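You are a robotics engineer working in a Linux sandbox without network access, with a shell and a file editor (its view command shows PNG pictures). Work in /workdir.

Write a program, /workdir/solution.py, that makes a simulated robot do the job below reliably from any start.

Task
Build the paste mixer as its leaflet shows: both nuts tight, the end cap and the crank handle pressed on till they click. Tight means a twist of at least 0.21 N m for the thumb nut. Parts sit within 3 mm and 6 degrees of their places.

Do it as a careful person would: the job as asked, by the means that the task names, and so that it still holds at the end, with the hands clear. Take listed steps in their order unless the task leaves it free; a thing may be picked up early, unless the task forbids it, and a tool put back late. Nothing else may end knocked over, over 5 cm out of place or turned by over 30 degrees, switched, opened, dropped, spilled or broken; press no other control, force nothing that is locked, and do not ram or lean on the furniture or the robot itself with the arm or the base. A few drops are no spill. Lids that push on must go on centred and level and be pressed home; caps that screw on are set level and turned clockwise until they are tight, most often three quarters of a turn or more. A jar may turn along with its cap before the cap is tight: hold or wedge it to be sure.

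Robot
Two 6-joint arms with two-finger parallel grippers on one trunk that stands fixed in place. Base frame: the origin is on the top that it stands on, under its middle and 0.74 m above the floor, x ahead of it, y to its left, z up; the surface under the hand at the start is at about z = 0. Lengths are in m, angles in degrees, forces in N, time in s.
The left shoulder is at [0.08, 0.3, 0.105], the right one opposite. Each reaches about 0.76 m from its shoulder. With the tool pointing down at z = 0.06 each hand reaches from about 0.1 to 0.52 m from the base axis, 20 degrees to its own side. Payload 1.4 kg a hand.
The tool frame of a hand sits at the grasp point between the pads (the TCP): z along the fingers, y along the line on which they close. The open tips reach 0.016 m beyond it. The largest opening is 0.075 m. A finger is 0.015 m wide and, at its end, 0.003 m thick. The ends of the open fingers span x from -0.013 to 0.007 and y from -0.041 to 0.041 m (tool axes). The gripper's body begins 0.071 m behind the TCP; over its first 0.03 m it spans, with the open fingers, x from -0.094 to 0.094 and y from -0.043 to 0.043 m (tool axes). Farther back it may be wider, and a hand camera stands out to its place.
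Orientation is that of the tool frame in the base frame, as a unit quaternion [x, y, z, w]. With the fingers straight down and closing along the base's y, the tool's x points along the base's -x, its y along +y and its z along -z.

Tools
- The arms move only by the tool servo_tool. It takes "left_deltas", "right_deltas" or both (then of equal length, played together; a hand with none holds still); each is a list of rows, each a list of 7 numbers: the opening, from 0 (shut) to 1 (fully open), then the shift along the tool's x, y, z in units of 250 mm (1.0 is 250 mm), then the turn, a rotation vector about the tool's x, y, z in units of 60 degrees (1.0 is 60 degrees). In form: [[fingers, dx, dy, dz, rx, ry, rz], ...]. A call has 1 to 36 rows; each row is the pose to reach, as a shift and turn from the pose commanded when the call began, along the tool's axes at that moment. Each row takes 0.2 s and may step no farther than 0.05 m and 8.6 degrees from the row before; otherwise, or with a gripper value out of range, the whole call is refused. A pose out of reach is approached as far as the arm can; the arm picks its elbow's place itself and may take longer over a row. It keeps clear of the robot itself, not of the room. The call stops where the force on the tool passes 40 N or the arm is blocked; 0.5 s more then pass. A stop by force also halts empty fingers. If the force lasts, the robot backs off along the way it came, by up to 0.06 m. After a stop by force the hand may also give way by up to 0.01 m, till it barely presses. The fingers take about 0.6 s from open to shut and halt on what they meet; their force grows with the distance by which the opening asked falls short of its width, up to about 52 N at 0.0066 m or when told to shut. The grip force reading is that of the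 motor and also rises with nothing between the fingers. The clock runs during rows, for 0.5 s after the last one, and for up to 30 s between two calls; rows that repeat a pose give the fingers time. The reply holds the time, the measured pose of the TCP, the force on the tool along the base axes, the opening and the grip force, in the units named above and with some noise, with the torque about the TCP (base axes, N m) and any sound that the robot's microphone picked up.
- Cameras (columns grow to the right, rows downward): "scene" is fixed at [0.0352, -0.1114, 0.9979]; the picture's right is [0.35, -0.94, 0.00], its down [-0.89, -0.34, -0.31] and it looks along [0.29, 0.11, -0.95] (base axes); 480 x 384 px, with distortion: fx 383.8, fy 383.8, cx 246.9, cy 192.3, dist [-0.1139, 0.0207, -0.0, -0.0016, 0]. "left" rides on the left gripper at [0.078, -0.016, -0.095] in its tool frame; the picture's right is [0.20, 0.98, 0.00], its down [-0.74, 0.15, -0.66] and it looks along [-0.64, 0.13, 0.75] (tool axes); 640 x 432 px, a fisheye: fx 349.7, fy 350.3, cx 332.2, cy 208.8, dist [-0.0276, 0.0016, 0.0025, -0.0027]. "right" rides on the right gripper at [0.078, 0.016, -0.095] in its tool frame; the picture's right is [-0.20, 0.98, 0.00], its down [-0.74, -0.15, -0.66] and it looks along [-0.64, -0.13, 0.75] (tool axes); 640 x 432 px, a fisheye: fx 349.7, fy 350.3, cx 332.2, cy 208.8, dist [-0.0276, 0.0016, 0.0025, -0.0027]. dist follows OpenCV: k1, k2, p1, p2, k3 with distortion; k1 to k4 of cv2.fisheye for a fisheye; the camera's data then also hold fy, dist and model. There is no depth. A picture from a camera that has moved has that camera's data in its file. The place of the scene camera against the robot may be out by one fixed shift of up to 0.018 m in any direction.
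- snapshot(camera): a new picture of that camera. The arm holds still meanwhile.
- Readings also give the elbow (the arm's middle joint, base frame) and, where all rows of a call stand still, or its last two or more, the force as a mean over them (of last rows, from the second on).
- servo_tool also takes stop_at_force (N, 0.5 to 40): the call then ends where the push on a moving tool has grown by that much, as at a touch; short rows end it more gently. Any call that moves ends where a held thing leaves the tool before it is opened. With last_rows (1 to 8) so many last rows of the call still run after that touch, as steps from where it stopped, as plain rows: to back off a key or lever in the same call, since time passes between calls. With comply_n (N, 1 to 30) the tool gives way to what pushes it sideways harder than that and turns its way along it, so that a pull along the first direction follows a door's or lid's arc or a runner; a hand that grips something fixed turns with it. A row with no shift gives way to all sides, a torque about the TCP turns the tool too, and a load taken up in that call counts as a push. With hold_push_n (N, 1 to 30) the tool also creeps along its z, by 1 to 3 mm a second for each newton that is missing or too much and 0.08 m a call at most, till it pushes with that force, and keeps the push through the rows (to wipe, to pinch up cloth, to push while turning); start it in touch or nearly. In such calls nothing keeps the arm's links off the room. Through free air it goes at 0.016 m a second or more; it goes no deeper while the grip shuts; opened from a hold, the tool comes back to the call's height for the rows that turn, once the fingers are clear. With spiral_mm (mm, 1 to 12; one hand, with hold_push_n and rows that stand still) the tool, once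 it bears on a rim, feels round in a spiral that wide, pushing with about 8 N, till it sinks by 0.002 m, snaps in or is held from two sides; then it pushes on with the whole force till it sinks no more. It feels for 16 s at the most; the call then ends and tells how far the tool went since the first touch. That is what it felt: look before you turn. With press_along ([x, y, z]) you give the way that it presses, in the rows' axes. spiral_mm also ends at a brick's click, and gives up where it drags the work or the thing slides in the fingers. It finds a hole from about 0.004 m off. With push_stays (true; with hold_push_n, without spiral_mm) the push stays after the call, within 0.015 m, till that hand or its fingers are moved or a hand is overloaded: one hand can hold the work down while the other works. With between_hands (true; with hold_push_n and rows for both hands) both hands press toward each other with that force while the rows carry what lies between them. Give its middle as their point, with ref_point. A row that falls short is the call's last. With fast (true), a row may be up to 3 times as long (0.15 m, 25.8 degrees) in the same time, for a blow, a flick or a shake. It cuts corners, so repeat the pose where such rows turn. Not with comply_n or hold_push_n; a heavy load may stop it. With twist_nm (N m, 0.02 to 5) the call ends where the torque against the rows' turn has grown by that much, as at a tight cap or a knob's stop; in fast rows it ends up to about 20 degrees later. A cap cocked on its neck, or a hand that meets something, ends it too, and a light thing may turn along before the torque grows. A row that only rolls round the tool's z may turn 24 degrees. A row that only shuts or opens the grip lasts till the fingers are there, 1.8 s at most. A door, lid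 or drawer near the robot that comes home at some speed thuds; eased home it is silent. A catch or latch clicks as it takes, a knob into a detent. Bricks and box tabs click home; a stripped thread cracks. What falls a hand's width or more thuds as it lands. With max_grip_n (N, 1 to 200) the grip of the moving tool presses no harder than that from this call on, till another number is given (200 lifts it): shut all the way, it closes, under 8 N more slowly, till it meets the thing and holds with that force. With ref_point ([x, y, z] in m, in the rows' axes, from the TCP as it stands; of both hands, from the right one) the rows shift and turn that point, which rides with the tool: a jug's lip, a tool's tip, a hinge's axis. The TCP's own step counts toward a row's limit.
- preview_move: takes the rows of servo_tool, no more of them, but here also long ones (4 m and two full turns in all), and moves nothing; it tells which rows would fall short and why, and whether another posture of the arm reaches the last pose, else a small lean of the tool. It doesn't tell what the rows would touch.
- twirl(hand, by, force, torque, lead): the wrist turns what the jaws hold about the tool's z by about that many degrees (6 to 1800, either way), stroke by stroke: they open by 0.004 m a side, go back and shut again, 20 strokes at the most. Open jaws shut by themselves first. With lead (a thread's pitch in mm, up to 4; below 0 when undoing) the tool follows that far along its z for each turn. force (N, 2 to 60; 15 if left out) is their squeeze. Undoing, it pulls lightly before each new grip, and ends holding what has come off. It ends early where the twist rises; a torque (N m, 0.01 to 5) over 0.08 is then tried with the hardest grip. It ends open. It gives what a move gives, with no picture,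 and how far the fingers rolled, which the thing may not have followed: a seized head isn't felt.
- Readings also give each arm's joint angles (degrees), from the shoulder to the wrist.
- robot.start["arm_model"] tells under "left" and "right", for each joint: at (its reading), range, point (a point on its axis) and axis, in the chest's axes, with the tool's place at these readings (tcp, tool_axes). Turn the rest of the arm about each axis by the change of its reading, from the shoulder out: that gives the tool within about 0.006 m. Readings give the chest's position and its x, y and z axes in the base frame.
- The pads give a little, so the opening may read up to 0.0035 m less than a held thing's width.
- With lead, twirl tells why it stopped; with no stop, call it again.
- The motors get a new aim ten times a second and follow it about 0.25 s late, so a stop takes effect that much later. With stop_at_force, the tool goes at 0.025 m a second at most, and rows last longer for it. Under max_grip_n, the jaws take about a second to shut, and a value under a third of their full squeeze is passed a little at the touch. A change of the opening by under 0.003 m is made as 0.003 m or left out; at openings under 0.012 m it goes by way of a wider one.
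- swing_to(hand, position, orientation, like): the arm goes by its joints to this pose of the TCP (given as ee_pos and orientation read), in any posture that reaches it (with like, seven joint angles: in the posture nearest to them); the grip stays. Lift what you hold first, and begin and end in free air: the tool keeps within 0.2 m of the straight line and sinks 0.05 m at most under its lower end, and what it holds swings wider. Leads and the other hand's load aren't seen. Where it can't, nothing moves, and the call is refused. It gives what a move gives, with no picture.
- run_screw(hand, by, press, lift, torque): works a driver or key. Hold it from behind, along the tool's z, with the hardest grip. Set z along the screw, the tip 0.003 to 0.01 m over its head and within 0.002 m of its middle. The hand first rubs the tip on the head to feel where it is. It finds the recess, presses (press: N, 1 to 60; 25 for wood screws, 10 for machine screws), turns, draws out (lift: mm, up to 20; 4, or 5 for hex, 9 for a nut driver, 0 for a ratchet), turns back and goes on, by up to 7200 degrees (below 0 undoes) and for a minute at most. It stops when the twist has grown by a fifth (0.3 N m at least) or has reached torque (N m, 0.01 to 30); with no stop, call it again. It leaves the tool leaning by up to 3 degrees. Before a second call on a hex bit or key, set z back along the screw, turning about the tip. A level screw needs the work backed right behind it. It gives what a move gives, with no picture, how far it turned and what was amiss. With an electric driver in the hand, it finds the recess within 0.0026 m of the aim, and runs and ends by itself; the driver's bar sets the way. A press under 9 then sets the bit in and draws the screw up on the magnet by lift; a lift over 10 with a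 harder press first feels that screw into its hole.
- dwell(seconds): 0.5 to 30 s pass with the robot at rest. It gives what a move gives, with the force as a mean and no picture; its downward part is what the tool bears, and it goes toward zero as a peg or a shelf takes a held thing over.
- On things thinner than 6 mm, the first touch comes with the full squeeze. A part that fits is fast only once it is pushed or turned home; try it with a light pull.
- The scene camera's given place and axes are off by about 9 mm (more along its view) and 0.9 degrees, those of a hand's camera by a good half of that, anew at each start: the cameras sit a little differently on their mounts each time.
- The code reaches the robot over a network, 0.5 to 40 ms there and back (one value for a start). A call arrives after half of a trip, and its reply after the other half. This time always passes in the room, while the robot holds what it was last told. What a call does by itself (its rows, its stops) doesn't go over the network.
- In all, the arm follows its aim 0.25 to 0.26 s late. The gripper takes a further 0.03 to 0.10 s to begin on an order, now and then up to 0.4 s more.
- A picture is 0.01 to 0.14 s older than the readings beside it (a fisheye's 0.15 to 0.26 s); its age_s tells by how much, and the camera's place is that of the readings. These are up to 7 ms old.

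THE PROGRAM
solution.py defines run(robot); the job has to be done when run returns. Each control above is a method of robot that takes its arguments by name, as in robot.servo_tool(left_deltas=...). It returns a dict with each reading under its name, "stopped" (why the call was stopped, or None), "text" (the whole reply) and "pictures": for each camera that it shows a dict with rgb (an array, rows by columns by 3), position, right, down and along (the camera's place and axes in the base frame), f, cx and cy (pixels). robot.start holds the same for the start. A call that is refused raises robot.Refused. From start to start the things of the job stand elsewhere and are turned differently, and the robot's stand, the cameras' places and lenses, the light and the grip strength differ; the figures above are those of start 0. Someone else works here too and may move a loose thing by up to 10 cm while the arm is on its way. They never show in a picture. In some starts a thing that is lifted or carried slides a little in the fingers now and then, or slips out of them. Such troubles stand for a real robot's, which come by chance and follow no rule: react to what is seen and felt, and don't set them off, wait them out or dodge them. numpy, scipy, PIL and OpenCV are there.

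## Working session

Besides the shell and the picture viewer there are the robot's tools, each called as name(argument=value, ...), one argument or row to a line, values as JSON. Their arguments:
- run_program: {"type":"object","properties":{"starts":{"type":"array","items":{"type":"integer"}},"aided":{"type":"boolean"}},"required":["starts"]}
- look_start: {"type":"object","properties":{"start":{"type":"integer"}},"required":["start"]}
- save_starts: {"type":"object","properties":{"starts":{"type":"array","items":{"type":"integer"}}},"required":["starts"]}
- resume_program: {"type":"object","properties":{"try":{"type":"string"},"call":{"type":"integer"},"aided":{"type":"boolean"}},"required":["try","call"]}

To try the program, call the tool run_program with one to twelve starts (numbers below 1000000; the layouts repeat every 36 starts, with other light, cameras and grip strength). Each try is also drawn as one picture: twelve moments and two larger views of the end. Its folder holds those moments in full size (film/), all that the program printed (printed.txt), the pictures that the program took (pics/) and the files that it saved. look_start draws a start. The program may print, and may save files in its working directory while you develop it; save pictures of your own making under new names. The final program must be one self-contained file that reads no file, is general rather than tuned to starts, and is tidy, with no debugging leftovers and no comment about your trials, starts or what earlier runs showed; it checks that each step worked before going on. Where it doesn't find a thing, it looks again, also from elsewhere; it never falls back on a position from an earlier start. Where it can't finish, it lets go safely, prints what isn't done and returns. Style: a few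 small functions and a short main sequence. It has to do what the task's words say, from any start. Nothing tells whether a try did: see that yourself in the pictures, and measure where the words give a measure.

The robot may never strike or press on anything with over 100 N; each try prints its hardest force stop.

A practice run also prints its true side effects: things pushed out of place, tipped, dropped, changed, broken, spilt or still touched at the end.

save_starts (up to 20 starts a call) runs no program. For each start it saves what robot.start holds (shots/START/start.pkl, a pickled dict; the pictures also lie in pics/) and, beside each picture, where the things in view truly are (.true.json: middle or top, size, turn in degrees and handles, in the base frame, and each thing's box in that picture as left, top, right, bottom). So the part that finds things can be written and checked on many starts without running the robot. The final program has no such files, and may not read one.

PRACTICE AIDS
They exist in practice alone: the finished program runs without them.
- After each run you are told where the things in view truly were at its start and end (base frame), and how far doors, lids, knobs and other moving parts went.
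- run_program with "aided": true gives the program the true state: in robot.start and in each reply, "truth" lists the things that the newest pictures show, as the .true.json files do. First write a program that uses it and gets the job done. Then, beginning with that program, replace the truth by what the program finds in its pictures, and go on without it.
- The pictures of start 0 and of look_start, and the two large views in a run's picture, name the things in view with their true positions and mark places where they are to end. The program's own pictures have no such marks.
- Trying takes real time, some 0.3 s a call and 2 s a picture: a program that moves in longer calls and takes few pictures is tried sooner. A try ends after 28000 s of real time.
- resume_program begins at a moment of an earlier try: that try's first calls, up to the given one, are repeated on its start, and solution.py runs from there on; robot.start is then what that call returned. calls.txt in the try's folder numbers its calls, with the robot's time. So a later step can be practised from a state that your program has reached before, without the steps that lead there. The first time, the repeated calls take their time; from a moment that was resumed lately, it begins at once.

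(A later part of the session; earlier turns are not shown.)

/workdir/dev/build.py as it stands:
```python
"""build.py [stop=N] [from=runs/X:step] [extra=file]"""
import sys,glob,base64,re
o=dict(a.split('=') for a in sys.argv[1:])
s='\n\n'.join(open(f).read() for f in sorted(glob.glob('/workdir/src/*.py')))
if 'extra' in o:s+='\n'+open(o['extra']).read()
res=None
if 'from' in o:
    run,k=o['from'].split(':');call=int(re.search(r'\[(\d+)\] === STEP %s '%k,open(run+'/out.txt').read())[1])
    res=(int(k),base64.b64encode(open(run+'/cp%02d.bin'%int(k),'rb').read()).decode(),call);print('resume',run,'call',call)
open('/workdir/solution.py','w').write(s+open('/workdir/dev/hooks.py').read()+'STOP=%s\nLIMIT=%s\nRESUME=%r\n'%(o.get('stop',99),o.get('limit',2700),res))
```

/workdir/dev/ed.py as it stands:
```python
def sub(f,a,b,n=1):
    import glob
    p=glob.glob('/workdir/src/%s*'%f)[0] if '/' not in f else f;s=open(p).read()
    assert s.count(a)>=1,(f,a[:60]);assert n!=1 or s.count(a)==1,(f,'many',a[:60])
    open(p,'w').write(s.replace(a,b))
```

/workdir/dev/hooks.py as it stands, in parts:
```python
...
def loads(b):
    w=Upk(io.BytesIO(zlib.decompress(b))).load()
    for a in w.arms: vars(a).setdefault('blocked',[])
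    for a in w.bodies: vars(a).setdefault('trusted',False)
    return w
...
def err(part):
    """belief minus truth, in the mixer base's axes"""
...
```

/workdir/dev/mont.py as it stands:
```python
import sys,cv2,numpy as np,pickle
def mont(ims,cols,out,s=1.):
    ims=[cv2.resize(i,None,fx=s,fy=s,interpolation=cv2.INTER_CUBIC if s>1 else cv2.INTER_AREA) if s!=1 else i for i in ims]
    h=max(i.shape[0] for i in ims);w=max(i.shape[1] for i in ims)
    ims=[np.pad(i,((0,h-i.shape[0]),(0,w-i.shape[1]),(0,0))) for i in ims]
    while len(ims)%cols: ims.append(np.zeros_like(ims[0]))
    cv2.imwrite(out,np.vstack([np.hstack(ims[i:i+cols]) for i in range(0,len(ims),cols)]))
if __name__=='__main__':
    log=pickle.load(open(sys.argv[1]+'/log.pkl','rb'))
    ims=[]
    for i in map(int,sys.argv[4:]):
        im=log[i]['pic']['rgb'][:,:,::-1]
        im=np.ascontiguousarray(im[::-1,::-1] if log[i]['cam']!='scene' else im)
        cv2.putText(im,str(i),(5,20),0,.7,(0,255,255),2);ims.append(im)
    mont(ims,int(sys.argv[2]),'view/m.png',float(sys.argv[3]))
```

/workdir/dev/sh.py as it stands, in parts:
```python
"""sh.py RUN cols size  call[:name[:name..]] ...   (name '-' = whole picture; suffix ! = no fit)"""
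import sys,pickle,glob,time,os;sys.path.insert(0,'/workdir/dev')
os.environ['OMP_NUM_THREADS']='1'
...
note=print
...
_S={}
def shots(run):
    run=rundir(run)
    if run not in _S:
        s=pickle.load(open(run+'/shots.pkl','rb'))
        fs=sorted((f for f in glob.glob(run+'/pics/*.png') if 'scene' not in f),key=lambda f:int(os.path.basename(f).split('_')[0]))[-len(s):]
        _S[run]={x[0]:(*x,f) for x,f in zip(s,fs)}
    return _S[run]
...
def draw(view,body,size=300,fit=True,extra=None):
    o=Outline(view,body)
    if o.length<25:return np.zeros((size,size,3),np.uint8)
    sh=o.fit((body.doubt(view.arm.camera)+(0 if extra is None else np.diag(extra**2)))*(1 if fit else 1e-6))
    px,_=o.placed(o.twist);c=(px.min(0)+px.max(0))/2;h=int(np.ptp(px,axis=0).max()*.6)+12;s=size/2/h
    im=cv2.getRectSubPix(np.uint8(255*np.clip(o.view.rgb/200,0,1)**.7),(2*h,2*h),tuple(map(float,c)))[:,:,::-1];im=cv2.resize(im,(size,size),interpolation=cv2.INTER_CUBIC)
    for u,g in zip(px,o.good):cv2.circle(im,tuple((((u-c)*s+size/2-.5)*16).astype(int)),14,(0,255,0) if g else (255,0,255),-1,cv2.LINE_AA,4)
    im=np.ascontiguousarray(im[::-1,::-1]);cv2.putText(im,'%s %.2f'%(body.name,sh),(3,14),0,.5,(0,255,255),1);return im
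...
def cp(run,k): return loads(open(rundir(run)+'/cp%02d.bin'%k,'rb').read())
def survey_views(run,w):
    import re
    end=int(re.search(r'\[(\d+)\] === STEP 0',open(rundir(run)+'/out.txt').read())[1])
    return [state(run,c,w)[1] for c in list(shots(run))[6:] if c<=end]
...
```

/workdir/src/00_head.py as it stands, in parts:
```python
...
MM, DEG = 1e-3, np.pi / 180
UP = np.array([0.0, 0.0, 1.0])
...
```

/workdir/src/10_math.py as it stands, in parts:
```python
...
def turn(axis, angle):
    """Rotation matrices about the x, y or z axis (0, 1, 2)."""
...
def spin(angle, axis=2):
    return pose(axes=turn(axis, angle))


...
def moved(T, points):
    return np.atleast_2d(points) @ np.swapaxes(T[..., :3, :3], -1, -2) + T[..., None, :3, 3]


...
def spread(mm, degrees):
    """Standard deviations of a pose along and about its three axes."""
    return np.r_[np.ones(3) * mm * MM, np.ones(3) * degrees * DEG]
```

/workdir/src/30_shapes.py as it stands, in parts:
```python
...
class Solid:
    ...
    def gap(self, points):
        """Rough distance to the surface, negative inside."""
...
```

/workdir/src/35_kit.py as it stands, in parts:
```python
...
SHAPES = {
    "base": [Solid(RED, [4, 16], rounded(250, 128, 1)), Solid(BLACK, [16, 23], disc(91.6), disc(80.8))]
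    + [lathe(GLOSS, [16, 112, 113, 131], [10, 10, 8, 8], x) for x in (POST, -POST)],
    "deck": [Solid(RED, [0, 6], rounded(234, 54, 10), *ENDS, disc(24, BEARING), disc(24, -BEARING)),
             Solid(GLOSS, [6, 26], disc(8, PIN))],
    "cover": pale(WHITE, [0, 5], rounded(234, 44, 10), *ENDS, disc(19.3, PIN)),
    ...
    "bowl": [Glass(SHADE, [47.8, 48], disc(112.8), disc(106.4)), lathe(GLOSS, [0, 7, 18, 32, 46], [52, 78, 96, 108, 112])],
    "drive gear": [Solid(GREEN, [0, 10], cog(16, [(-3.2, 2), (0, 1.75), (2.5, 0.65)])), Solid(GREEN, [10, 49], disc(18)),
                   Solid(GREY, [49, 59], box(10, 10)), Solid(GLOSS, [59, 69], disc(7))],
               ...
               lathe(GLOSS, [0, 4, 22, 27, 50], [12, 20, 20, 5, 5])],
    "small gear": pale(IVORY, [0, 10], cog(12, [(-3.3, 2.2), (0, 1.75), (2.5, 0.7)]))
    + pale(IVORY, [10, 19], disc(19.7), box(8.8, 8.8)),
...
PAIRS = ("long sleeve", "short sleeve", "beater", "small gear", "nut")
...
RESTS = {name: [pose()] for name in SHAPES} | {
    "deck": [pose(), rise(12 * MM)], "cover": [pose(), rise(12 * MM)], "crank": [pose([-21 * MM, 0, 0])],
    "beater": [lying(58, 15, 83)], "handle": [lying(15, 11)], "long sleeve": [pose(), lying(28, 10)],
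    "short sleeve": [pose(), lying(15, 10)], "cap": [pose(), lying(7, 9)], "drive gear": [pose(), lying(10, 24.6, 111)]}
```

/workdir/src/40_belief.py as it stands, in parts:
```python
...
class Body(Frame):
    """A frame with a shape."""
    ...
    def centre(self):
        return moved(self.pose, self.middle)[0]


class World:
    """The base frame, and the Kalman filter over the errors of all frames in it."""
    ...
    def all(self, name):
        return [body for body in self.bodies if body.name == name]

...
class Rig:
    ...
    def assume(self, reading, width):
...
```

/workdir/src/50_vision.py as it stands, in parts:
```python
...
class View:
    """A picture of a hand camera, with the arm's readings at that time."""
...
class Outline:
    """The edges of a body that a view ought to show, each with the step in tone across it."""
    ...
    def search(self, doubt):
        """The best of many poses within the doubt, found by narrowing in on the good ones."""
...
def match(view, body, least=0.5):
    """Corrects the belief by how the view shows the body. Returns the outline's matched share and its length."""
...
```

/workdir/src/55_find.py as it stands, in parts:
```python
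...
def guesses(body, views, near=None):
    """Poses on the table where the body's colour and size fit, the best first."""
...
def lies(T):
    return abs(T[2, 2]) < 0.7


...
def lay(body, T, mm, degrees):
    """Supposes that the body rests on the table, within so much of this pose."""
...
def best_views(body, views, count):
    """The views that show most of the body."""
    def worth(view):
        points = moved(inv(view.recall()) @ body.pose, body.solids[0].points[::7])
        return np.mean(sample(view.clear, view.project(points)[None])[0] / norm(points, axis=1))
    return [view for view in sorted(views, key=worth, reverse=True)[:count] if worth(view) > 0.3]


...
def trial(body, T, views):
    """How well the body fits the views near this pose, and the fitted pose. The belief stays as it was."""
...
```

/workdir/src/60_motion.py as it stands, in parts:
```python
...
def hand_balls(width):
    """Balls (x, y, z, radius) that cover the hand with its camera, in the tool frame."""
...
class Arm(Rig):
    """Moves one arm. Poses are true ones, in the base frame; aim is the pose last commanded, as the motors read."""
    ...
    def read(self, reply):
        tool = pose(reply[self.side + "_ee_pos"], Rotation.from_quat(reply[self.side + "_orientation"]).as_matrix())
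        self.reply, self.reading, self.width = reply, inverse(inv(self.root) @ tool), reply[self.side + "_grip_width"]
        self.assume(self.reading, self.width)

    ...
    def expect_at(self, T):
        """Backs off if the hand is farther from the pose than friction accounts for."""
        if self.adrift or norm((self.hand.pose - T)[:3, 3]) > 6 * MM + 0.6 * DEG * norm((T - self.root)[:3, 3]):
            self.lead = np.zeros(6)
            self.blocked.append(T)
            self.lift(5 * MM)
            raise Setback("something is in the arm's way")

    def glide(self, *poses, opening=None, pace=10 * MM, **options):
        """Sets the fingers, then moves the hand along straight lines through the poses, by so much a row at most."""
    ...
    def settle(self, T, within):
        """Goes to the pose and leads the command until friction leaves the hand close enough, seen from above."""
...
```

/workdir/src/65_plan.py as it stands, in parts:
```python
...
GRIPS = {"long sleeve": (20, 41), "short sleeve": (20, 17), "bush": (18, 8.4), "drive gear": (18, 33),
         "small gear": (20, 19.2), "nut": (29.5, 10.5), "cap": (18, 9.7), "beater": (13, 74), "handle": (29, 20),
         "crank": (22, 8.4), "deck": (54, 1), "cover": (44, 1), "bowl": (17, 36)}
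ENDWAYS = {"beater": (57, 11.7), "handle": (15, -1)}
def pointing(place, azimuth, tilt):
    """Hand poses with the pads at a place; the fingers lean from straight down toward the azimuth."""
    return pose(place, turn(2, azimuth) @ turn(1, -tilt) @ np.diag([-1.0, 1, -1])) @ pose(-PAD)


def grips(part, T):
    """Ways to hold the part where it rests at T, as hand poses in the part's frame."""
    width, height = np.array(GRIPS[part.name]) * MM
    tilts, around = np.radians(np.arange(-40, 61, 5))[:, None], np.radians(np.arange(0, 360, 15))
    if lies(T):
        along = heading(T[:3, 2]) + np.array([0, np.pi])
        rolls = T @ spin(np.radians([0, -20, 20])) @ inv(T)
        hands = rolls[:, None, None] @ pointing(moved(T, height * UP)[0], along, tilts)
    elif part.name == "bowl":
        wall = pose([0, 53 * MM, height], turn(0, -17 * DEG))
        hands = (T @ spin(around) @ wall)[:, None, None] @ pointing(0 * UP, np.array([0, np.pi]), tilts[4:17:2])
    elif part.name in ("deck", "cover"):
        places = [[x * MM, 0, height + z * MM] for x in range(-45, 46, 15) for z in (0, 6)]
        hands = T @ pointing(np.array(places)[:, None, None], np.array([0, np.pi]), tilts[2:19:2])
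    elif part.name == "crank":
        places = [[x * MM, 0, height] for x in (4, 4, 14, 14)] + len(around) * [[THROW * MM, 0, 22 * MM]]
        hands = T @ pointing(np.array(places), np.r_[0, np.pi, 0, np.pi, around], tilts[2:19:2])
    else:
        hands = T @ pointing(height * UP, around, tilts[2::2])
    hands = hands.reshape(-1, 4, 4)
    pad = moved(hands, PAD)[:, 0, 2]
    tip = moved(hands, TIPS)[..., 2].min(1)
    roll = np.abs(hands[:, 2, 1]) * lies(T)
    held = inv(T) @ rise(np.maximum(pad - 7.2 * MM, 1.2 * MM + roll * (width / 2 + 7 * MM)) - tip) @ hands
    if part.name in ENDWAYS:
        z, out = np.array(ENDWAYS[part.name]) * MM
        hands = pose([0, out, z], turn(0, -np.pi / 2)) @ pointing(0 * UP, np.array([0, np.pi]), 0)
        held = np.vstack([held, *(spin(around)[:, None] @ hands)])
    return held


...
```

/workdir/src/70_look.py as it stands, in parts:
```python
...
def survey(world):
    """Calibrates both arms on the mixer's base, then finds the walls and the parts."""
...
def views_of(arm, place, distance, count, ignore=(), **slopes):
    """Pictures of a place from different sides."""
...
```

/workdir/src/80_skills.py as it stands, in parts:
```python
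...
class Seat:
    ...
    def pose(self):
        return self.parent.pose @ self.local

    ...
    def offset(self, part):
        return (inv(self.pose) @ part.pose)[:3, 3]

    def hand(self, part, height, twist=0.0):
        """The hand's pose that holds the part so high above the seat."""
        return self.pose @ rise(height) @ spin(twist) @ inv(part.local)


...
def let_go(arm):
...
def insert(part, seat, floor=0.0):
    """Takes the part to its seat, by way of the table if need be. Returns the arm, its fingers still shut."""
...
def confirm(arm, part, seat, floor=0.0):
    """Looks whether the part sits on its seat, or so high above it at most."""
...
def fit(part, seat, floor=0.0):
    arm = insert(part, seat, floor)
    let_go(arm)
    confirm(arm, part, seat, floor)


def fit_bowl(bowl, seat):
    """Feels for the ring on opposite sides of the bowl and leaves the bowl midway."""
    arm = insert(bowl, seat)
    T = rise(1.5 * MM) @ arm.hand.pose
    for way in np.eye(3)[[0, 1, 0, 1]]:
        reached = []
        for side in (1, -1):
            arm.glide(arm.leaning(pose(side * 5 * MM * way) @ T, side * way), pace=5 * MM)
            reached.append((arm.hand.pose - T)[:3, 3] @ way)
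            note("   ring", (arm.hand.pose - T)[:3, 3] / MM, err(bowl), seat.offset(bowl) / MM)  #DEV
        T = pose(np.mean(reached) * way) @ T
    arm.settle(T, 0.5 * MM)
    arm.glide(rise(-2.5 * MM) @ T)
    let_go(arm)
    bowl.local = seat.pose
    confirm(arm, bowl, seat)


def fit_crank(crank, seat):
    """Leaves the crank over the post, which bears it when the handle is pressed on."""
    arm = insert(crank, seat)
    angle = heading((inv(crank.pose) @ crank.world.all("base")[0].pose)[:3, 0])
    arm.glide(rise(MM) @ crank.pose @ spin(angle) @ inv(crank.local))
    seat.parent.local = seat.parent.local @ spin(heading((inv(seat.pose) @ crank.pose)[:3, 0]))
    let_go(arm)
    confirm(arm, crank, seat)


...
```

View /workdir/view/m.png

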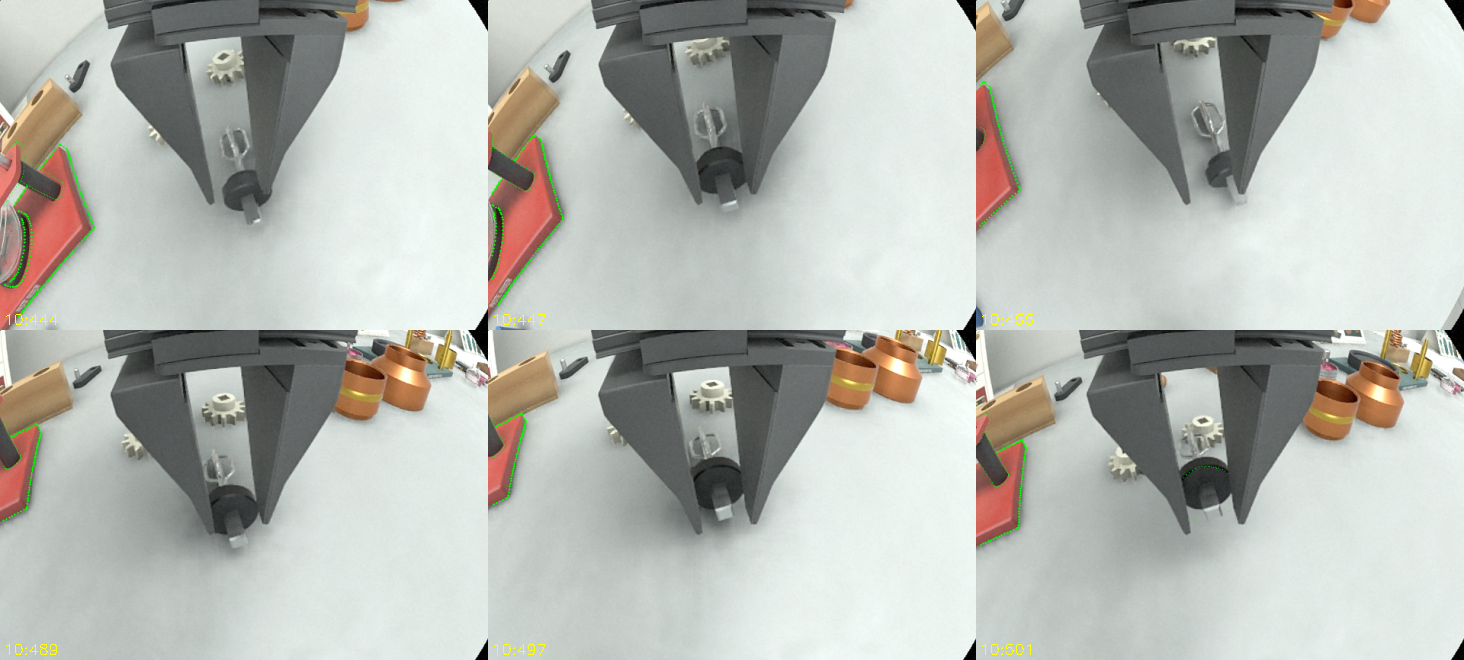

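```bash
cd /workdir; cat > dev/t5.py <<'E'
import sys;sys.path.insert(0,'/workdir/dev')
from sh import *
import sh
run='/workdir/runs/026_start2'
w=cp(run,0);V=survey_views(run,w)
g=w.all('small gear')[1]
for T in guesses(g,V)[:14]:print(T[:2,3]/MM,round(trial(g,T,V)[0],2))
lay(g,pose([.388,-.323,0]),4,10)
ims=[]
for b in(g,w.all('nut')[1],w.all('drive gear')[0]):
    for v in best_views(b,V,5):
        im=draw(v,b,260);cv2.putText(im,v.arm.side,(3,250),0,.5,(0,255,255));ims.append(im)
mont(ims,5,'view/m.png')
E
python3 dev/t5.py
```

```text
[ 387.5 -325. ] 1.02
[547.5 307.5] 0.0
[-47.5 625. ] 0.0
[657.5 310. ] 0.0
[ 480.  -107.5] 0.0
[627.5 315. ] 0.0
[542.5 127.5] 0.0
[402.5 197.5] 0.0
[-50.  -47.5] 0.0
[590.  312.5] 0.0
[572.5 195. ] 0.0
[402.5 105. ] 0.0
[-47.5 447.5] 0.0
[630.  -42.5] 0.0
```

View /workdir/view/m.png

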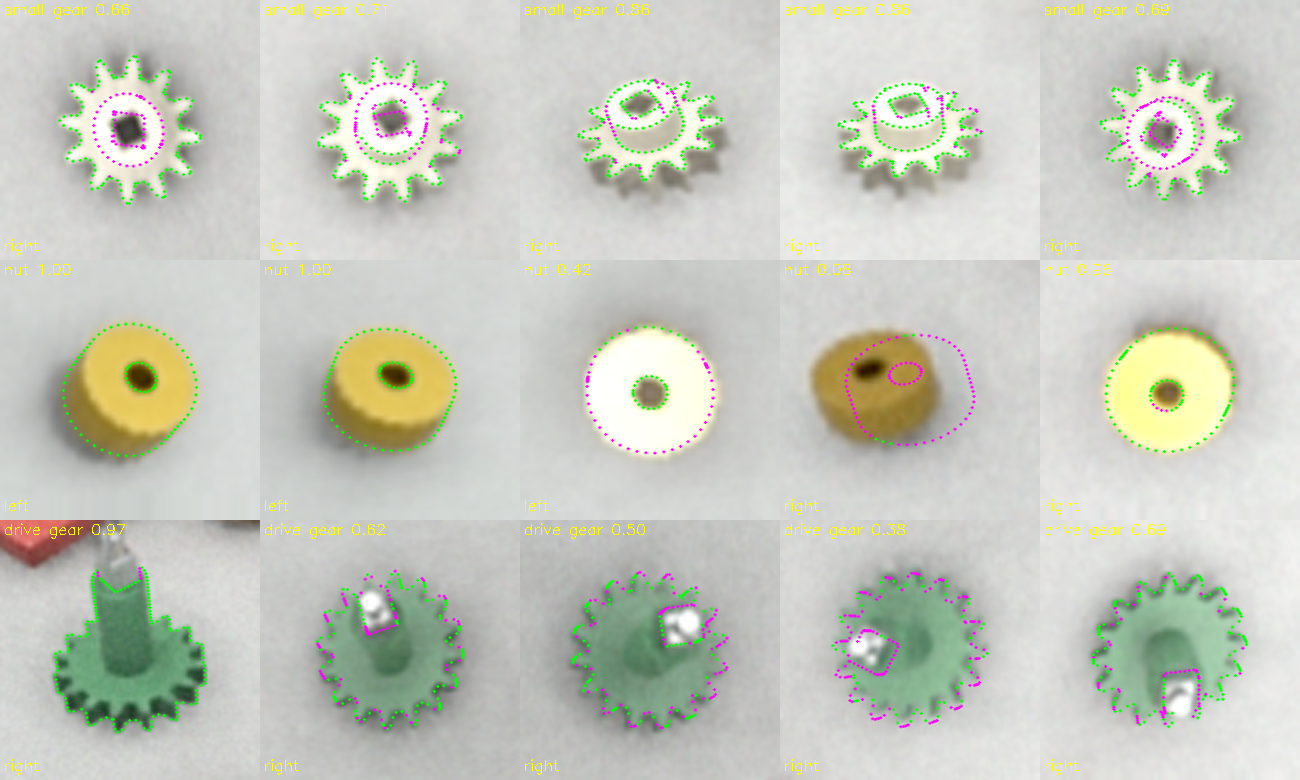

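```bash
cd /workdir; cat > dev/sv.py <<'E'
"""offline surveys: sv.py starts... ; compares with the run's own result"""
import sys,json,re;sys.path.insert(0,'/workdir/dev')
from sh import *
import sh
def rdir(s): return sorted(d for d in glob.glob('/workdir/runs/*_start%s'%s) if os.path.exists(d+'/cp00.bin') and os.path.exists(d+'/shots.pkl'))[-1] if '_' not in s else '/workdir/runs/'+s
def load(run):
    w=World()
    class R: start=pickle.load(open('/workdir/shots/0/start.pkl','rb'))
    A={k:Arm(w,R,k) for k in('left','right')}
    for n in SHAPES:
        for k in range(1+(n in PAIRS)):Body(w,n,SHAPES[n])
    def view(side,reading,width,pic):
        a=A[side];a.reading,a.width=reading,width;a.assume(reading,width);return View(a,pic)
    end=int(re.search(r'\[(\d+)\] === STEP 0',open(run+'/out.txt').read())[1]);L=[]
    mid=int(re.search(r'\[(\d+)\] base',open(run+'/out.txt').read())[1])
    for k,(c,side,meta,blob,f) in enumerate(shots(run).values()):
        if c<=end:
            a=next(a for a in loads(blob).arms if a.side==side);L.append(('finger' if k<6 else 'survey' if c<=mid else 'more',side,a.reading,a.width,dict(meta,rgb=cv2.imread(f)[:,:,::-1])))
    for l in L:
        if l[0]=='finger':
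            v=view(*l[1:]);[match(v,f) for f in v.arm.fingers]
    return w,[view(*l[1:]) for l in L if l[0]=='survey'],[view(*l[1:]) for l in L if l[0]=='more']
def analyse(run):
    w,V,M=load(run);calls=[V,[],M]
    sh.sweep=lambda arm,earlier=():calls.pop(0)
    sh.sight_fingers=lambda arm:None
    survey(w);return w,V+M
if __name__=='__main__':
    for s in sys.argv[1:]:
        run=rdir(s);log=[];sh.note=lambda *a:log.append(a);t=time.time();w,V=analyse(run);ref=cp(run,0);diff=[]
        for b in w.bodies:
            if b.name in SHAPES:
                r=min(ref.all(b.name),key=lambda r:norm(r.centre-b.centre))
                if not b.known or norm(r.centre-b.centre)>.004 or lies(b.pose)!=lies(r.pose):diff.append((b.name,b.known,np.int32(b.centre/MM),lies(b.pose),'was',np.int32(r.centre/MM),lies(r.pose)))
        print(s,'%.0fs'%(time.time()-t),[(a[1],a[2]) for a in log[:-4] if a[0]=='locate' and a[2]<.8],[a[2] for a in log[-4:]],diff,flush=True);sh._S.clear()
E
cat > dev/t5.py <<'E'
import sys;sys.path.insert(0,'/workdir/dev')
from sv import *
g0=sh.guesses
def g(b,V,near=None):
    r=g0(b,V,near)
    if b.name=='small gear':print([np.int32(T[:2,3]/MM).tolist() for T in r[:14]])
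    return r
sh.guesses=g
w,V=analyse(rdir('2'))
base=w.all('base')[0]
for v in V:
    o=Outline(v,base)
    if o.length>100:
        sh_=o.fit(np.diag(spread([4,4,0],[0,0,.5])**2));print(v.arm.side,np.int32(v.reading/DEG),round(sh_,2),o.twist[:2]/MM)
E
python3 dev/t5.py
```

```text
base [0.84 0.91 0.86 0.82 0.72 0.99 0.45 0.98 0.86 0.92 0.96 0.96 0.99 0.73 0.96 0.99 0.96 0.8 ]
leaflet [0.99 1.   0.97 0.84 1.   1.   0.85 1.   0.86 0.98 1.   0.98 0.1  1.   0.99 1.   0.98 1.  ]
locate deck 0.95 (array([346.77, 414.33,  12.51]), False)
locate cover 0.97 (array([427.82, 418.26,  11.53]), False)
locate stand 0.89 (array([ 424.17, -106.45,   -0.  ]), False)
locate bowl 1.06 (array([192.35, 349.67,  -0.  ]), False)
locate drive gear 0.67 (array([229.83, -63.  ,   0.  ]), False)
locate long sleeve 0.99 (array([412.77, 243.76,  -0.  ]), False)
locate long sleeve 0.96 (array([127.67, 126.65,  -0.  ]), False)
locate crank 0.89 (array([140.49, -44.9 ,   0.  ]), False)
locate short sleeve 0.99 (array([228.17, 445.51,  -0.  ]), False)
locate short sleeve 0.99 (array([167.06, 174.98,   0.  ]), False)
locate beater 0.98 (array([453.97, -37.35,   8.08]), True)
locate beater 0.94 (array([405.06, 134.43,   8.05]), True)
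[[355, -180], [387, -325], [547, 307], [657, 309], [-47, 622], [482, -110], [542, 127], [402, 197], [-49, -45], [572, 194], [590, 312], [402, 104], [630, -42], [-47, 447]]
locate small gear 1.07 (array([ 355.15, -181.17,    0.  ]), False)
[[387, -325], [547, 307], [657, 309], [-47, 622], [542, 127], [482, -110], [627, 314], [402, 197], [-49, -45], [572, 194], [590, 312], [630, -42], [402, 104], [-47, 447]]
locate small gear 1.03 (array([ 385.73, -322.95,    0.  ]), False)
locate nut 0.96 (array([ 338.45, -124.24,    0.  ]), False)
locate nut 0.64 (array([177.  ,  37.08,   0.  ]), False)
locate handle 0.99 (array([325.34, -21.51,  11.14]), True)
locate cap 0.74 (array([ 200.75, -137.61,    0.  ]), False)
locate bush 0.84 (array([ 547.11, -143.19,    0.  ]), False)
locate bush 0.85 (array([ 547.06, -143.16,    0.  ]), False)
locate cap 0.75 (array([ 200.73, -137.63,    0.  ]), False)
left [ 24 -35 108  83   0   0] 0.78 [-0.67 -0.12]
left [  0 -35 108  84   0   0] 0.86 [ 0.11 -0.48]
left [-24 -34 107  83   0   0] 0.87 [ 0.22 -0.3 ]
left [-49 -34 107  83   0   0] 0.85 [0.19 0.23]
left [-25 -24  99  84  24 -89] 0.97 [-0.27  0.43]
left [  4 -24  99  84  24 -89] 0.94 [-0.19  0.06]
left [ 34 -25  99  84  24 -89] 1.0 [-0.16  0.89]
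left [  0  11  69  80 -24  89] 0.98 [ 0.06 -0.56]
left [-19  12  69  80 -24  90] 1.0 [-0.01 -0.61]
left [-39  12  70  79 -24  89] 0.97 [-0.37 -0.1 ]
left [-59  12  69  80 -24  89] 0.97 [-0.32  0.06]
left [-64 -14  94  84 -20  99] 0.98 [-0.12  1.26]
right [ -1 -35 108  83   0  -1] 0.99 [ 0.58 -0.74]
right [ 24 -35 108  84   0   0] 0.8 [ 2.56 -2.87]
right [ 49 -35 108  83   0   0] 0.48 [-8.49  1.71]
right [ 24 -25 100  84 -24  89] 0.87 [ 1.28 -0.89]
right [ 39  11  70  79  24 -90] 0.97 [-0.54  1.15]
right [ 59  11  70  79  24 -90] 0.98 [-1.07  0.91]
right [  64  -15   95   83   20 -100] 0.93 [-2.2   1.53]
left [ 64 -25 100  84  24 -90] 0.98 [0.55 1.96]
left [ 94 -25  99  84  24 -89] 1.0 [-2.19  2.23]
left [ 20  11  70  79 -24  89] 0.99 [-1.59 -0.86]
```

```bash
cd /workdir; python3 - <<'E'
import sys;sys.path.insert(0,'/workdir/dev')
from ed import sub
sub('65','''        hands = rolls[:, None, None] @ pointing(moved(T, height * UP)[0], along, tilts)
''','''        hands = (rolls[:, None, None] @ pointing(moved(T, height * UP)[0], along, tilts)).reshape(-1, 4, 4)
''')
sub('65','''        wall = pose([0, 53 * MM, height], turn(0, -17 * DEG))
        hands = (T @ spin(around) @ wall)[:, None, None] @ pointing(0 * UP, np.array([0, np.pi]), tilts[4:17:2])
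''','''        rims = T @ spin(around) @ pose([0, 55.5 * MM, height], turn(0, -WALL_ANGLE * DEG))
        hands = rims[:, None, None] @ pointing(0 * UP, np.array([0, np.pi]), tilts[6:15:2]) @ pose([6 * MM, 0, 11 * MM])
''')
sub('65','"bowl": (17, 36)}','"bowl": (17, 47.5)}\nWALL_ANGLE = 14')
sub('65','''    if part.name in ENDWAYS:
''','''    if lies(T):
        balls = hand_balls(width)
        held = held[(part.solids[0].gap(moved(held, balls[:, :3])) > balls[:, 3] - 2.5 * MM).all(1)]
    if part.name in ENDWAYS:
''')
sub('60','''        if self.adrift or norm((self.hand.pose - T)[:3, 3]) > 6 * MM + 0.6 * DEG * norm((T - self.root)[:3, 3]):
''','''        allowed = 6 * MM + (1.8 if self.load else 0.6) * DEG * norm((T - self.root)[:3, 3])
        if self.adrift or norm((self.hand.pose - T)[:3, 3]) > allowed:
''')
sub('60','than friction accounts for','than friction and its load account for')
s=open('/workdir/src/80_skills.py').read()
a=s.index('def fit_bowl');b=s.index('def fit_crank')
s=s[:a]+'''def fit_bowl(bowl, seat):
    """The ring leaves the bowl too much play, so it is set down lightly in the middle and checked from above."""
    arm = insert(bowl, seat)
    arm.settle(seat.hand(bowl, 2.5 * MM), 0.5 * MM)
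    arm.glide(seat.hand(bowl, -0.5 * MM))
    note("   down", seat.offset(bowl) / MM, err(bowl))  #DEV
    let_go(arm)
    confirm(arm, bowl, seat)


'''+s[b:]
open('/workdir/src/80_skills.py','w').write(s)
E
cat > dev/t5.py <<'E'
import sys;sys.path.insert(0,'/workdir/dev')
from sh import *
import sh
w=cp('026_start10',6)
for n in('beater','drive gear','handle','long sleeve','cap'):
    b=w.all(n)[0];T=RESTS[n][-1];held=grips(b,T);balls=hand_balls(GRIPS[n][0]*MM)
    H=T@held
    print(n,len(held))
    if n in('beater',):
        for h,g in zip(H,(b.solids[0].gap(moved(held,balls[:,:3]))-balls[:,3]).min(1)):
            if abs(h[2,1])<.01 and abs(h[1,1])>.9:print('(%d %d %.1f)'%(h[1,1],np.arcsin(-h[2,0])/DEG,g/MM),end='')
        print()
E
python3 dev/t5.py
```

```text
beater 126
(1 -39 3.1)(1 -35 3.0)(1 -29 3.0)(1 -24 3.0)(1 -19 3.1)(1 -14 3.1)(1 -9 3.2)(1 -4 3.4)(1 0 3.6)(1 5 3.9)(1 10 3.4)(1 14 2.4)(1 19 1.5)(-1 19 -1.7)(1 24 0.6)(-1 24 -0.6)(1 29 -0.3)(-1 29 0.5)(1 35 -1.1)(-1 35 1.7)(1 39 -1.9)(-1 39 2.0)(-1 45 2.2)(-1 49 2.5)(-1 54 2.7)(-1 59 3.1)
drive gear 67
handle 174
long sleeve 126
cap 126
```

```bash
cd /workdir; sed -i 's/> balls\[:, 3\] - 2.5 \* MM).all(1)/> balls[:, 3] - MM).all(1)/' src/65_plan.py; cat > dev/e7.py <<'E'
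_fb=fit_bowl
def fit_bowl(bowl,seat):
    global WALL_ANGLE
    for k,WALL_ANGLE in enumerate(np.roll([11,15,19],int(bowl.centre[1]*1e5))):
        note('ANGLE',WALL_ANGLE)
        _fb(bowl,seat)
        arm=min(bowl.world.arms,key=lambda a:norm(a.hand.pose[:3,3]-bowl.centre))
        for d,a,b in [[(.2,0,10)],[(.15,0,15)],[(.2,10,25)]][k]:
            for v in views_of(arm,bowl.centre,d,1,[bowl],steepest=a,flattest=b):
                T=bowl.local;bowl.local=seat.local;note('TOP',d,a,b,err(bowl));bowl.local=T
E
python3 dev/build.py stop=3 extra=dev/e7.py limit=1500
```

```text
(no output)
```

run_program(
  starts=[36,37,38,39,48,49,50,54],
  aided=true,
)

```text
start 36: the program ran to its end; ended at 401 s after 371 calls; force stops 0; side effects: none; picture: runs/027_start36/film.png
truly, at the start (base frame, m): mixer base middle [0.335, 0.132, 0.066], turned -88.0 degrees; mixer bowl middle [0.278, 0.436, 0.024], turned 8.0 degrees; gear deck middle [0.406, 0.403, 0.025], turned -86.0 degrees; gear cover middle [0.487, 0.408, 0.015], turned -86.0 degrees; long sleeve middle [0.297, -0.124, 0.028], turned 178.0 degrees; short sleeve middle [0.183, 0.185, 0.015], turned 25.0 degrees; beater middle [0.38, -0.106, 0.013], turned -2.0 degrees; small gear middle [0.498, 0.086, 0.01], turned -151.0 degrees; long sleeve middle [0.438, 0.03, 0.028], turned 55.0 degrees; short sleeve middle [0.218, 0.043, 0.015], turned 65.0 degrees; beater middle [0.529, -0.167, 0.013], turned 48.0 degrees; small gear middle [0.166, -0.127, 0.01], turned -129.0 degrees; bush middle [0.295, -0.245, 0.004], turned -142.0 degrees; drive gear middle [0.201, -0.025, 0.035], turned -39.0 degrees; crank arm middle [0.16, -0.247, 0.015], turned -177.0 degrees; thumb nut middle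 [0.505, 0.193, 0.007], turned -31.0 degrees
truly, at the end (base frame, m): mixer base middle [0.335, 0.132, 0.066], turned -88.0 degrees; mixer bowl middle [0.336, 0.13, 0.04], turned -112.0 degrees; gear deck middle [0.406, 0.403, 0.025], turned -86.0 degrees; gear cover middle [0.487, 0.408, 0.015], turned -86.0 degrees; long sleeve middle [0.34, 0.027, 0.044], turned -180.0 degrees; short sleeve middle [0.183, 0.185, 0.015], turned 25.0 degrees; beater middle [0.38, -0.106, 0.013], turned -2.0 degrees; small gear middle [0.498, 0.086, 0.01], turned -151.0 degrees; long sleeve middle [0.331, 0.236, 0.044], turned 58.0 degrees; short sleeve middle [0.218, 0.043, 0.015], turned 65.0 degrees; beater middle [0.529, -0.167, 0.013], turned 48.0 degrees; small gear middle [0.166, -0.127, 0.01], turned -129.0 degrees; bush middle [0.295, -0.245, 0.004], turned -142.0 degrees; drive gear middle [0.201, -0.025, 0.035], turned -39.0 degrees; crank arm middle [0.16, -0.247, 0.015], turned -177.0 degrees; thumb nut middle [0.505, 0.193, 0.007], turned -31.0 degrees

start 37: the program ran to its end; ended at 529 s after 518 calls; force stops 0; side effects: none; picture: runs/027_start37/film.png
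truly, at the start (base frame, m): mixer base middle [0.408, -0.035, 0.066], turned -94.0 degrees; mixer bowl middle [0.15, 0.13, 0.024], turned 169.0 degrees; gear deck middle [0.349, 0.304, 0.013], turned 92.0 degrees; gear cover middle [0.49, 0.273, 0.015], turned -87.0 degrees; long sleeve middle [0.33, 0.16, 0.028], turned -4.0 degrees; short sleeve middle [0.35, -0.227, 0.015], turned -129.0 degrees; beater middle [0.344, -0.362, 0.013], turned -13.0 degrees; small gear middle [0.114, -0.105, 0.01], turned -144.0 degrees; long sleeve middle [0.146, -0.018, 0.028], turned 58.0 degrees; short sleeve middle [0.132, 0.031, 0.015], turned 174.0 degrees; beater middle [0.233, -0.097, 0.013], turned 53.0 degrees; small gear middle [0.195, -0.335, 0.01], turned -32.0 degrees; drive gear middle [0.609, -0.253, 0.035], turned -23.0 degrees; crank arm middle [0.29, -0.492, 0.015], turned 36.0 degrees; thumb nut middle [0.239, -0.234, 0.007], turned 72.0 degrees; end cap middle [0.294, -0.301, 0.007], turned -100.0 degrees
truly, at the end (base frame, m): mixer base middle [0.408, -0.035, 0.066], turned -94.0 degrees; mixer bowl middle [0.407, -0.032, 0.04], turned 135.0 degrees; gear deck middle [0.349, 0.304, 0.013], turned 92.0 degrees; gear cover middle [0.49, 0.273, 0.015], turned -87.0 degrees; long sleeve middle [0.416, 0.068, 0.044], turned 22.0 degrees; short sleeve middle [0.35, -0.227, 0.015], turned -129.0 degrees; beater middle [0.344, -0.362, 0.013], turned -13.0 degrees; small gear middle [0.114, -0.105, 0.01], turned -144.0 degrees; long sleeve middle [0.401, -0.138, 0.044], turned 23.0 degrees; short sleeve middle [0.132, 0.031, 0.015], turned 174.0 degrees; beater middle [0.233, -0.097, 0.013], turned 53.0 degrees; small gear middle [0.195, -0.335, 0.01],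 turned -32.0 degrees; bush middle [0.238, -0.135, 0.004], turned -49.0 degrees; drive gear middle [0.609, -0.253, 0.035], turned -23.0 degrees; crank arm middle [0.29, -0.492, 0.015], turned 36.0 degrees; thumb nut middle [0.239, -0.234, 0.007], turned 72.0 degrees
Setback: the bowl does not go down

start 38: the program ran to its end; ended at 625 s after 604 calls; force stops 0; side effects: none; picture: runs/027_start38/film.png
truly, at the start (base frame, m): mixer base middle [0.305, 0.13, 0.066], turned -90.0 degrees; mixer bowl middle [0.183, 0.349, 0.024], turned -96.0 degrees; gear deck middle [0.339, 0.414, 0.025], turned -87.0 degrees; gear cover middle [0.421, 0.419, 0.015], turned -87.0 degrees; long sleeve middle [0.121, 0.129, 0.028], turned -154.0 degrees; short sleeve middle [0.221, 0.446, 0.015], turned -25.0 degrees; beater middle [0.43, 0.162, 0.013], turned 128.0 degrees; small gear middle [0.346, -0.179, 0.01], turned 94.0 degrees; long sleeve middle [0.405, 0.245, 0.028], turned -35.0 degrees; short sleeve middle [0.16, 0.177, 0.015], turned 91.0 degrees; beater middle [0.439, 0.006, 0.013], turned -170.0 degrees; small gear middle [0.376, -0.32, 0.01], turned 131.0 degrees; bush middle [0.538, -0.142, 0.004], turned 5.0 degrees; drive gear middle [0.225, -0.063, 0.035], turned -101.0 degrees; crank arm middle [0.116, -0.053, 0.015], turned -149.0 degrees; thumb nut middle [0.33, -0.122, 0.007], turned -102.0 degrees
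truly, at the end (base frame, m): mixer base middle [0.305, 0.13, 0.066], turned -90.0 degrees; mixer bowl middle [0.303, 0.129, 0.04], turned -93.0 degrees; gear deck middle [0.339, 0.414, 0.025], turned -87.0 degrees; gear cover middle [0.421, 0.419, 0.015], turned -87.0 degrees; long sleeve middle [0.305, 0.026, 0.044], turned -170.0 degrees; beater middle [0.43, 0.162, 0.013], turned 128.0 degrees; small gear middle [0.346, -0.179, 0.01], turned 94.0 degrees; long sleeve middle [0.305, 0.235, 0.044], turned -34.0 degrees; short sleeve middle [0.16, 0.177, 0.015], turned 91.0 degrees; beater middle [0.439, 0.006, 0.013], turned -170.0 degrees; small gear middle [0.376, -0.32, 0.01], turned 131.0 degrees; bush middle [0.538, -0.142, 0.004], turned 5.0 degrees; drive gear middle [0.225, -0.063, 0.035], turned -101.0 degrees; crank arm middle [0.116, -0.053, 0.015], turned -149.0 degrees; thumb nut middle [0.33, -0.122, 0.007], turned -102.0 degrees; thumb nut middle [0.17, 0.039, 0.007], turned -28.0 degrees
Setback: the bowl does not go down

start 39: the program ran to its end; ended at 466 s after 412 calls; force stops 0; side effects: none; picture: runs/027_start39/film.png
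truly, at the start (base frame, m): mixer base middle [0.355, -0.02, 0.066], turned -90.0 degrees; mixer bowl middle [0.215, 0.219, 0.024], turned 142.0 degrees; gear deck middle [0.376, 0.323, 0.025], turned 90.0 degrees; gear cover middle [0.477, 0.25, 0.015], turned -90.0 degrees; long sleeve middle [0.546, 0.292, 0.028], turned 55.0 degrees; short sleeve middle [0.37, -0.215, 0.015], turned 132.0 degrees; beater middle [0.499, 0.077, 0.013], turned -163.0 degrees; small gear middle [0.482, 0.009, 0.01], turned -174.0 degrees; long sleeve middle [0.341, 0.153, 0.028], turned -86.0 degrees; short sleeve middle [0.225, -0.071, 0.015], turned 43.0 degrees; beater middle [0.156, -0.063, 0.013], turned -120.0 degrees; small gear middle [0.446, -0.382, 0.01], turned -111.0 degrees; bush middle [0.414, -0.316, 0.004], turned 102.0 degrees; drive gear middle [0.194, -0.251, 0.035], turned -89.0 degrees; crank arm middle [0.49, -0.135, 0.015], turned 15.0 degrees; thumb nut middle [0.197, 0.061, 0.007], turned -19.0 degrees
truly, at the end (base frame, m): mixer base middle [0.355, -0.02, 0.066], turned -90.0 degrees; mixer bowl middle [0.356, -0.021, 0.04], turned 112.0 degrees; gear deck middle [0.376, 0.323, 0.025], turned 90.0 degrees; gear cover middle [0.477, 0.25, 0.015], turned -90.0 degrees; long sleeve middle [0.355, -0.124, 0.044], turned -4.0 degrees; short sleeve middle [0.37, -0.215, 0.015], turned 132.0 degrees; beater middle [0.499, 0.077, 0.013], turned -163.0 degrees; small gear middle [0.482, 0.009, 0.01], turned -174.0 degrees; long sleeve middle [0.355, 0.084, 0.044], turned -101.0 degrees; short sleeve middle [0.225, -0.071, 0.015], turned 43.0 degrees; beater middle [0.156, -0.063, 0.013], turned -120.0 degrees; small gear middle [0.446, -0.382, 0.01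], turned -111.0 degrees; bush middle [0.414, -0.316, 0.004], turned 102.0 degrees; drive gear middle [0.194, -0.251, 0.035], turned -89.0 degrees; crank arm middle [0.49, -0.135, 0.015], turned 15.0 degrees; thumb nut middle [0.197, 0.061, 0.007], turned -19.0 degrees
Setback: the bowl was not where it had been seen

start 48: the program ran to its end; ended at 502 s after 469 calls; force stops 0; side effects: none; picture: runs/027_start48/film.png
truly, at the start (base frame, m): mixer base middle [0.361, 0.081, 0.066], turned -92.0 degrees; mixer bowl middle [0.204, 0.352, 0.024], turned 0.0 degrees; gear deck middle [0.41, 0.376, 0.025], turned -86.0 degrees; gear cover middle [0.491, 0.383, 0.015], turned -86.0 degrees; long sleeve middle [0.139, -0.039, 0.028], turned 21.0 degrees; short sleeve middle [0.345, 0.378, 0.015], turned -15.0 degrees; beater middle [0.486, 0.094, 0.013], turned 137.0 degrees; small gear middle [0.363, -0.162, 0.01], turned 58.0 degrees; long sleeve middle [0.205, 0.201, 0.028], turned -160.0 degrees; short sleeve middle [0.291, -0.151, 0.015], turned 104.0 degrees; beater middle [0.261, -0.093, 0.013], turned 95.0 degrees; small gear middle [0.168, 0.117, 0.01], turned -77.0 degrees; bush middle [0.075, -0.007, 0.004], turned 63.0 degrees; drive gear middle [0.216, -0.251, 0.035], turned 61.0 degrees; crank arm middle [0.491, -0.041, 0.015], turned -11.0 degrees; thumb nut middle [0.246, 0.069, 0.007], turned 22.0 degrees
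truly, at the end (base frame, m): mixer base middle [0.361, 0.081, 0.066], turned -92.0 degrees; mixer bowl middle [0.359, 0.078, 0.04], turned -157.0 degrees; gear deck middle [0.41, 0.376, 0.025], turned -86.0 degrees; gear cover middle [0.491, 0.383, 0.015], turned -86.0 degrees; long sleeve middle [0.358, -0.023, 0.044], turned 65.0 degrees; short sleeve middle [0.345, 0.378, 0.015], turned -15.0 degrees; beater middle [0.486, 0.094, 0.013], turned 137.0 degrees; small gear middle [0.363, -0.162, 0.01], turned 58.0 degrees; long sleeve middle [0.364, 0.185, 0.044], turned 32.0 degrees; short sleeve middle [0.291, -0.151, 0.015], turned 104.0 degrees; beater middle [0.261, -0.093, 0.013], turned 95.0 degrees; small gear middle [0.168, 0.117, 0.01], turned -77.0 degrees; bush middle [0.075, -0.007, 0.004], turned 63.0 degrees; drive gear middle [0.216, -0.251, 0.035], turned 61.0 degrees; crank arm middle [0.491, -0.041, 0.015], turned -11.0 degrees; thumb nut middle [0.246, 0.069, 0.007], turned 22.0 degrees
Setback: the bowl does not go down

start 49: the program ran to its end; ended at 394 s after 360 calls; force stops 0; side effects: none; picture: runs/027_start49/film.png
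truly, at the start (base frame, m): mixer base middle [0.355, 0.23, 0.066], turned -90.0 degrees; mixer bowl middle [0.164, 0.482, 0.024], turned -29.0 degrees; gear deck middle [0.394, 0.606, 0.025], turned -110.0 degrees; gear cover middle [0.464, 0.505, 0.015], turned -103.0 degrees; long sleeve middle [0.163, 0.244, 0.028], turned -87.0 degrees; short sleeve middle [0.247, 0.262, 0.015], turned 29.0 degrees; beater middle [0.148, 0.004, 0.013], turned -145.0 degrees; small gear middle [0.33, -0.165, 0.01], turned -152.0 degrees; long sleeve middle [0.233, 0.337, 0.028], turned -61.0 degrees; short sleeve middle [0.134, -0.096, 0.015], turned 175.0 degrees; beater middle [0.247, 0.124, 0.013], turned -144.0 degrees; small gear middle [0.49, 0.171, 0.01], turned -43.0 degrees; bush middle [0.251, 0.028, 0.004], turned -113.0 degrees; drive gear middle [0.095, 0.12, 0.035], turned 16.0 degrees; crank arm middle [0.475, 0.275, 0.015], turned 113.0 degrees; thumb nut middle [0.382, 0.026, 0.007], turned -126.0 degrees
truly, at the end (base frame, m): mixer base middle [0.355, 0.23, 0.066], turned -90.0 degrees; mixer bowl middle [0.356, 0.229, 0.04], turned 149.0 degrees; gear deck middle [0.394, 0.606, 0.025], turned -110.0 degrees; gear cover middle [0.464, 0.505, 0.015], turned -103.0 degrees; long sleeve middle [0.355, 0.127, 0.044], turned -117.0 degrees; short sleeve middle [0.247, 0.262, 0.015], turned 29.0 degrees; beater middle [0.148, 0.004, 0.013], turned -145.0 degrees; small gear middle [0.33, -0.165, 0.01], turned -152.0 degrees; long sleeve middle [0.355, 0.334, 0.044], turned 104.0 degrees; short sleeve middle [0.134, -0.096, 0.015], turned 175.0 degrees; beater middle [0.247, 0.124, 0.013], turned -144.0 degrees; small gear middle [0.49, 0.171, 0.01],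 turned -43.0 degrees; bush middle [0.251, 0.028, 0.004], turned -113.0 degrees; drive gear middle [0.095, 0.12, 0.035], turned 16.0 degrees; crank arm middle [0.475, 0.275, 0.015], turned 113.0 degrees; thumb nut middle [0.382, 0.026, 0.007], turned -126.0 degrees

start 50: the program ran to its end; ended at 489 s after 469 calls; force stops 0; side effects: none; picture: runs/027_start50/film.png
truly, at the start (base frame, m): mixer base middle [0.298, 0.102, 0.066], turned -84.0 degrees; mixer bowl middle [0.236, 0.437, 0.024], turned 71.0 degrees; gear deck middle [0.397, 0.435, 0.025], turned -91.0 degrees; gear cover middle [0.479, 0.434, 0.015], turned -91.0 degrees; long sleeve middle [0.188, 0.171, 0.028], turned -163.0 degrees; short sleeve middle [0.233, 0.287, 0.015], turned 38.0 degrees; beater middle [0.429, -0.212, 0.013], turned -115.0 degrees; small gear middle [0.202, -0.089, 0.01], turned 31.0 degrees; short sleeve middle [0.43, 0.178, 0.015], turned 36.0 degrees; beater middle [0.441, -0.031, 0.013], turned 104.0 degrees; small gear middle [0.363, -0.335, 0.01], turned 49.0 degrees; bush middle [0.221, -0.219, 0.004], turned -101.0 degrees; crank arm middle [0.462, 0.244, 0.015], turned -81.0 degrees; thumb nut middle [0.098, 0.051, 0.007], turned 67.0 degrees; thumb nut middle [0.4, -0.107, 0.007], turned -99.0 degrees; crank handle middle [0.436, 0.052, 0.011], turned -122.0 degrees
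truly, at the end (base frame, m): mixer base middle [0.298, 0.102, 0.066], turned -84.0 degrees; mixer bowl middle [0.298, 0.104, 0.04], turned 36.0 degrees; gear deck middle [0.397, 0.435, 0.025], turned -91.0 degrees; gear cover middle [0.479, 0.434, 0.015], turned -91.0 degrees; long sleeve middle [0.288, 0.206, 0.044], turned 158.0 degrees; short sleeve middle [0.233, 0.287, 0.015], turned 38.0 degrees; beater middle [0.429, -0.212, 0.013], turned -115.0 degrees; small gear middle [0.202, -0.089, 0.01], turned 31.0 degrees; long sleeve middle [0.308, -0.001, 0.044], turned -156.0 degrees; short sleeve middle [0.43, 0.178, 0.015], turned 36.0 degrees; beater middle [0.441, -0.031, 0.013], turned 104.0 degrees; small gear middle [0.363, -0.335, 0.01], turned 49.0 degrees; bush middle [0.221, -0.219, 0.004], turned -101.0 degrees; crank arm middle [0.462, 0.244, 0.015], turned -81.0 degrees; thumb nut middle [0.098, 0.051, 0.007], turned 67.0 degrees; thumb nut middle [0.4, -0.107, 0.007], turned -99.0 degrees
Setback: the bowl does not go down

start 54: the program ran to its end; ended at 1214 s after 1238 calls; force stops 0; side effects: mx bowl is still touched; picture: runs/027_start54/film.png
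truly, at the start (base frame, m): mixer base middle [0.355, 0.33, 0.066], turned -90.0 degrees; mixer bowl middle [0.15, 0.49, 0.024], turned 24.0 degrees; gear deck middle [0.368, 0.609, 0.025], turned -80.0 degrees; gear cover middle [0.449, 0.624, 0.015], turned -80.0 degrees; long sleeve middle [0.236, 0.121, 0.028], turned -56.0 degrees; short sleeve middle [0.34, 0.126, 0.015], turned 169.0 degrees; beater middle [0.11, 0.163, 0.013], turned 65.0 degrees; small gear middle [0.099, 0.061, 0.01], turned -19.0 degrees; long sleeve middle [0.275, 0.51, 0.028], turned -133.0 degrees; short sleeve middle [0.26, 0.443, 0.015], turned 79.0 degrees; beater middle [0.584, 0.063, 0.013], turned -40.0 degrees; small gear middle [0.236, 0.316, 0.01], turned -113.0 degrees; bush middle [0.319, 0.081, 0.004], turned -35.0 degrees; drive gear middle [0.283, 0.001, 0.035], turned -63.0 degrees; crank arm middle [0.487, 0.408, 0.015], turned 138.0 degrees; thumb nut middle [0.226, 0.242, 0.007], turned -15.0 degrees
truly, at the end (base frame, m): mixer base middle [0.355, 0.33, 0.066], turned -90.0 degrees; mixer bowl middle [0.358, 0.326, 0.051], turned 39.0 degrees; gear deck middle [0.368, 0.609, 0.025], turned -80.0 degrees; gear cover middle [0.449, 0.624, 0.015], turned -80.0 degrees; long sleeve middle [0.355, 0.226, 0.044], turned -55.0 degrees; short sleeve middle [0.34, 0.126, 0.015], turned 169.0 degrees; beater middle [0.11, 0.163, 0.013], turned 65.0 degrees; small gear middle [0.099, 0.061, 0.01], turned -19.0 degrees; long sleeve middle [0.355, 0.434, 0.044], turned -162.0 degrees; short sleeve middle [0.26, 0.443, 0.015], turned 79.0 degrees; beater middle [0.584, 0.063, 0.013], turned -40.0 degrees; small gear middle [0.236, 0.316, 0.01], turned -113.0 degrees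; bush middle [0.319, 0.081, 0.004], turned -35.0 degrees; drive gear middle [0.283, 0.001, 0.035], turned -63.0 degrees; crank arm middle [0.487, 0.408, 0.015], turned 138.0 degrees; thumb nut middle [0.226, 0.242, 0.007], turned -15.0 degrees
Setback: the bowl was not where it had been seen
Setback: the bowl does not go down
Setback: the bowl does not go down
Setback: the bowl does not go down
Setback: the bowl does not go down
Setback: the bowl does not go down
```

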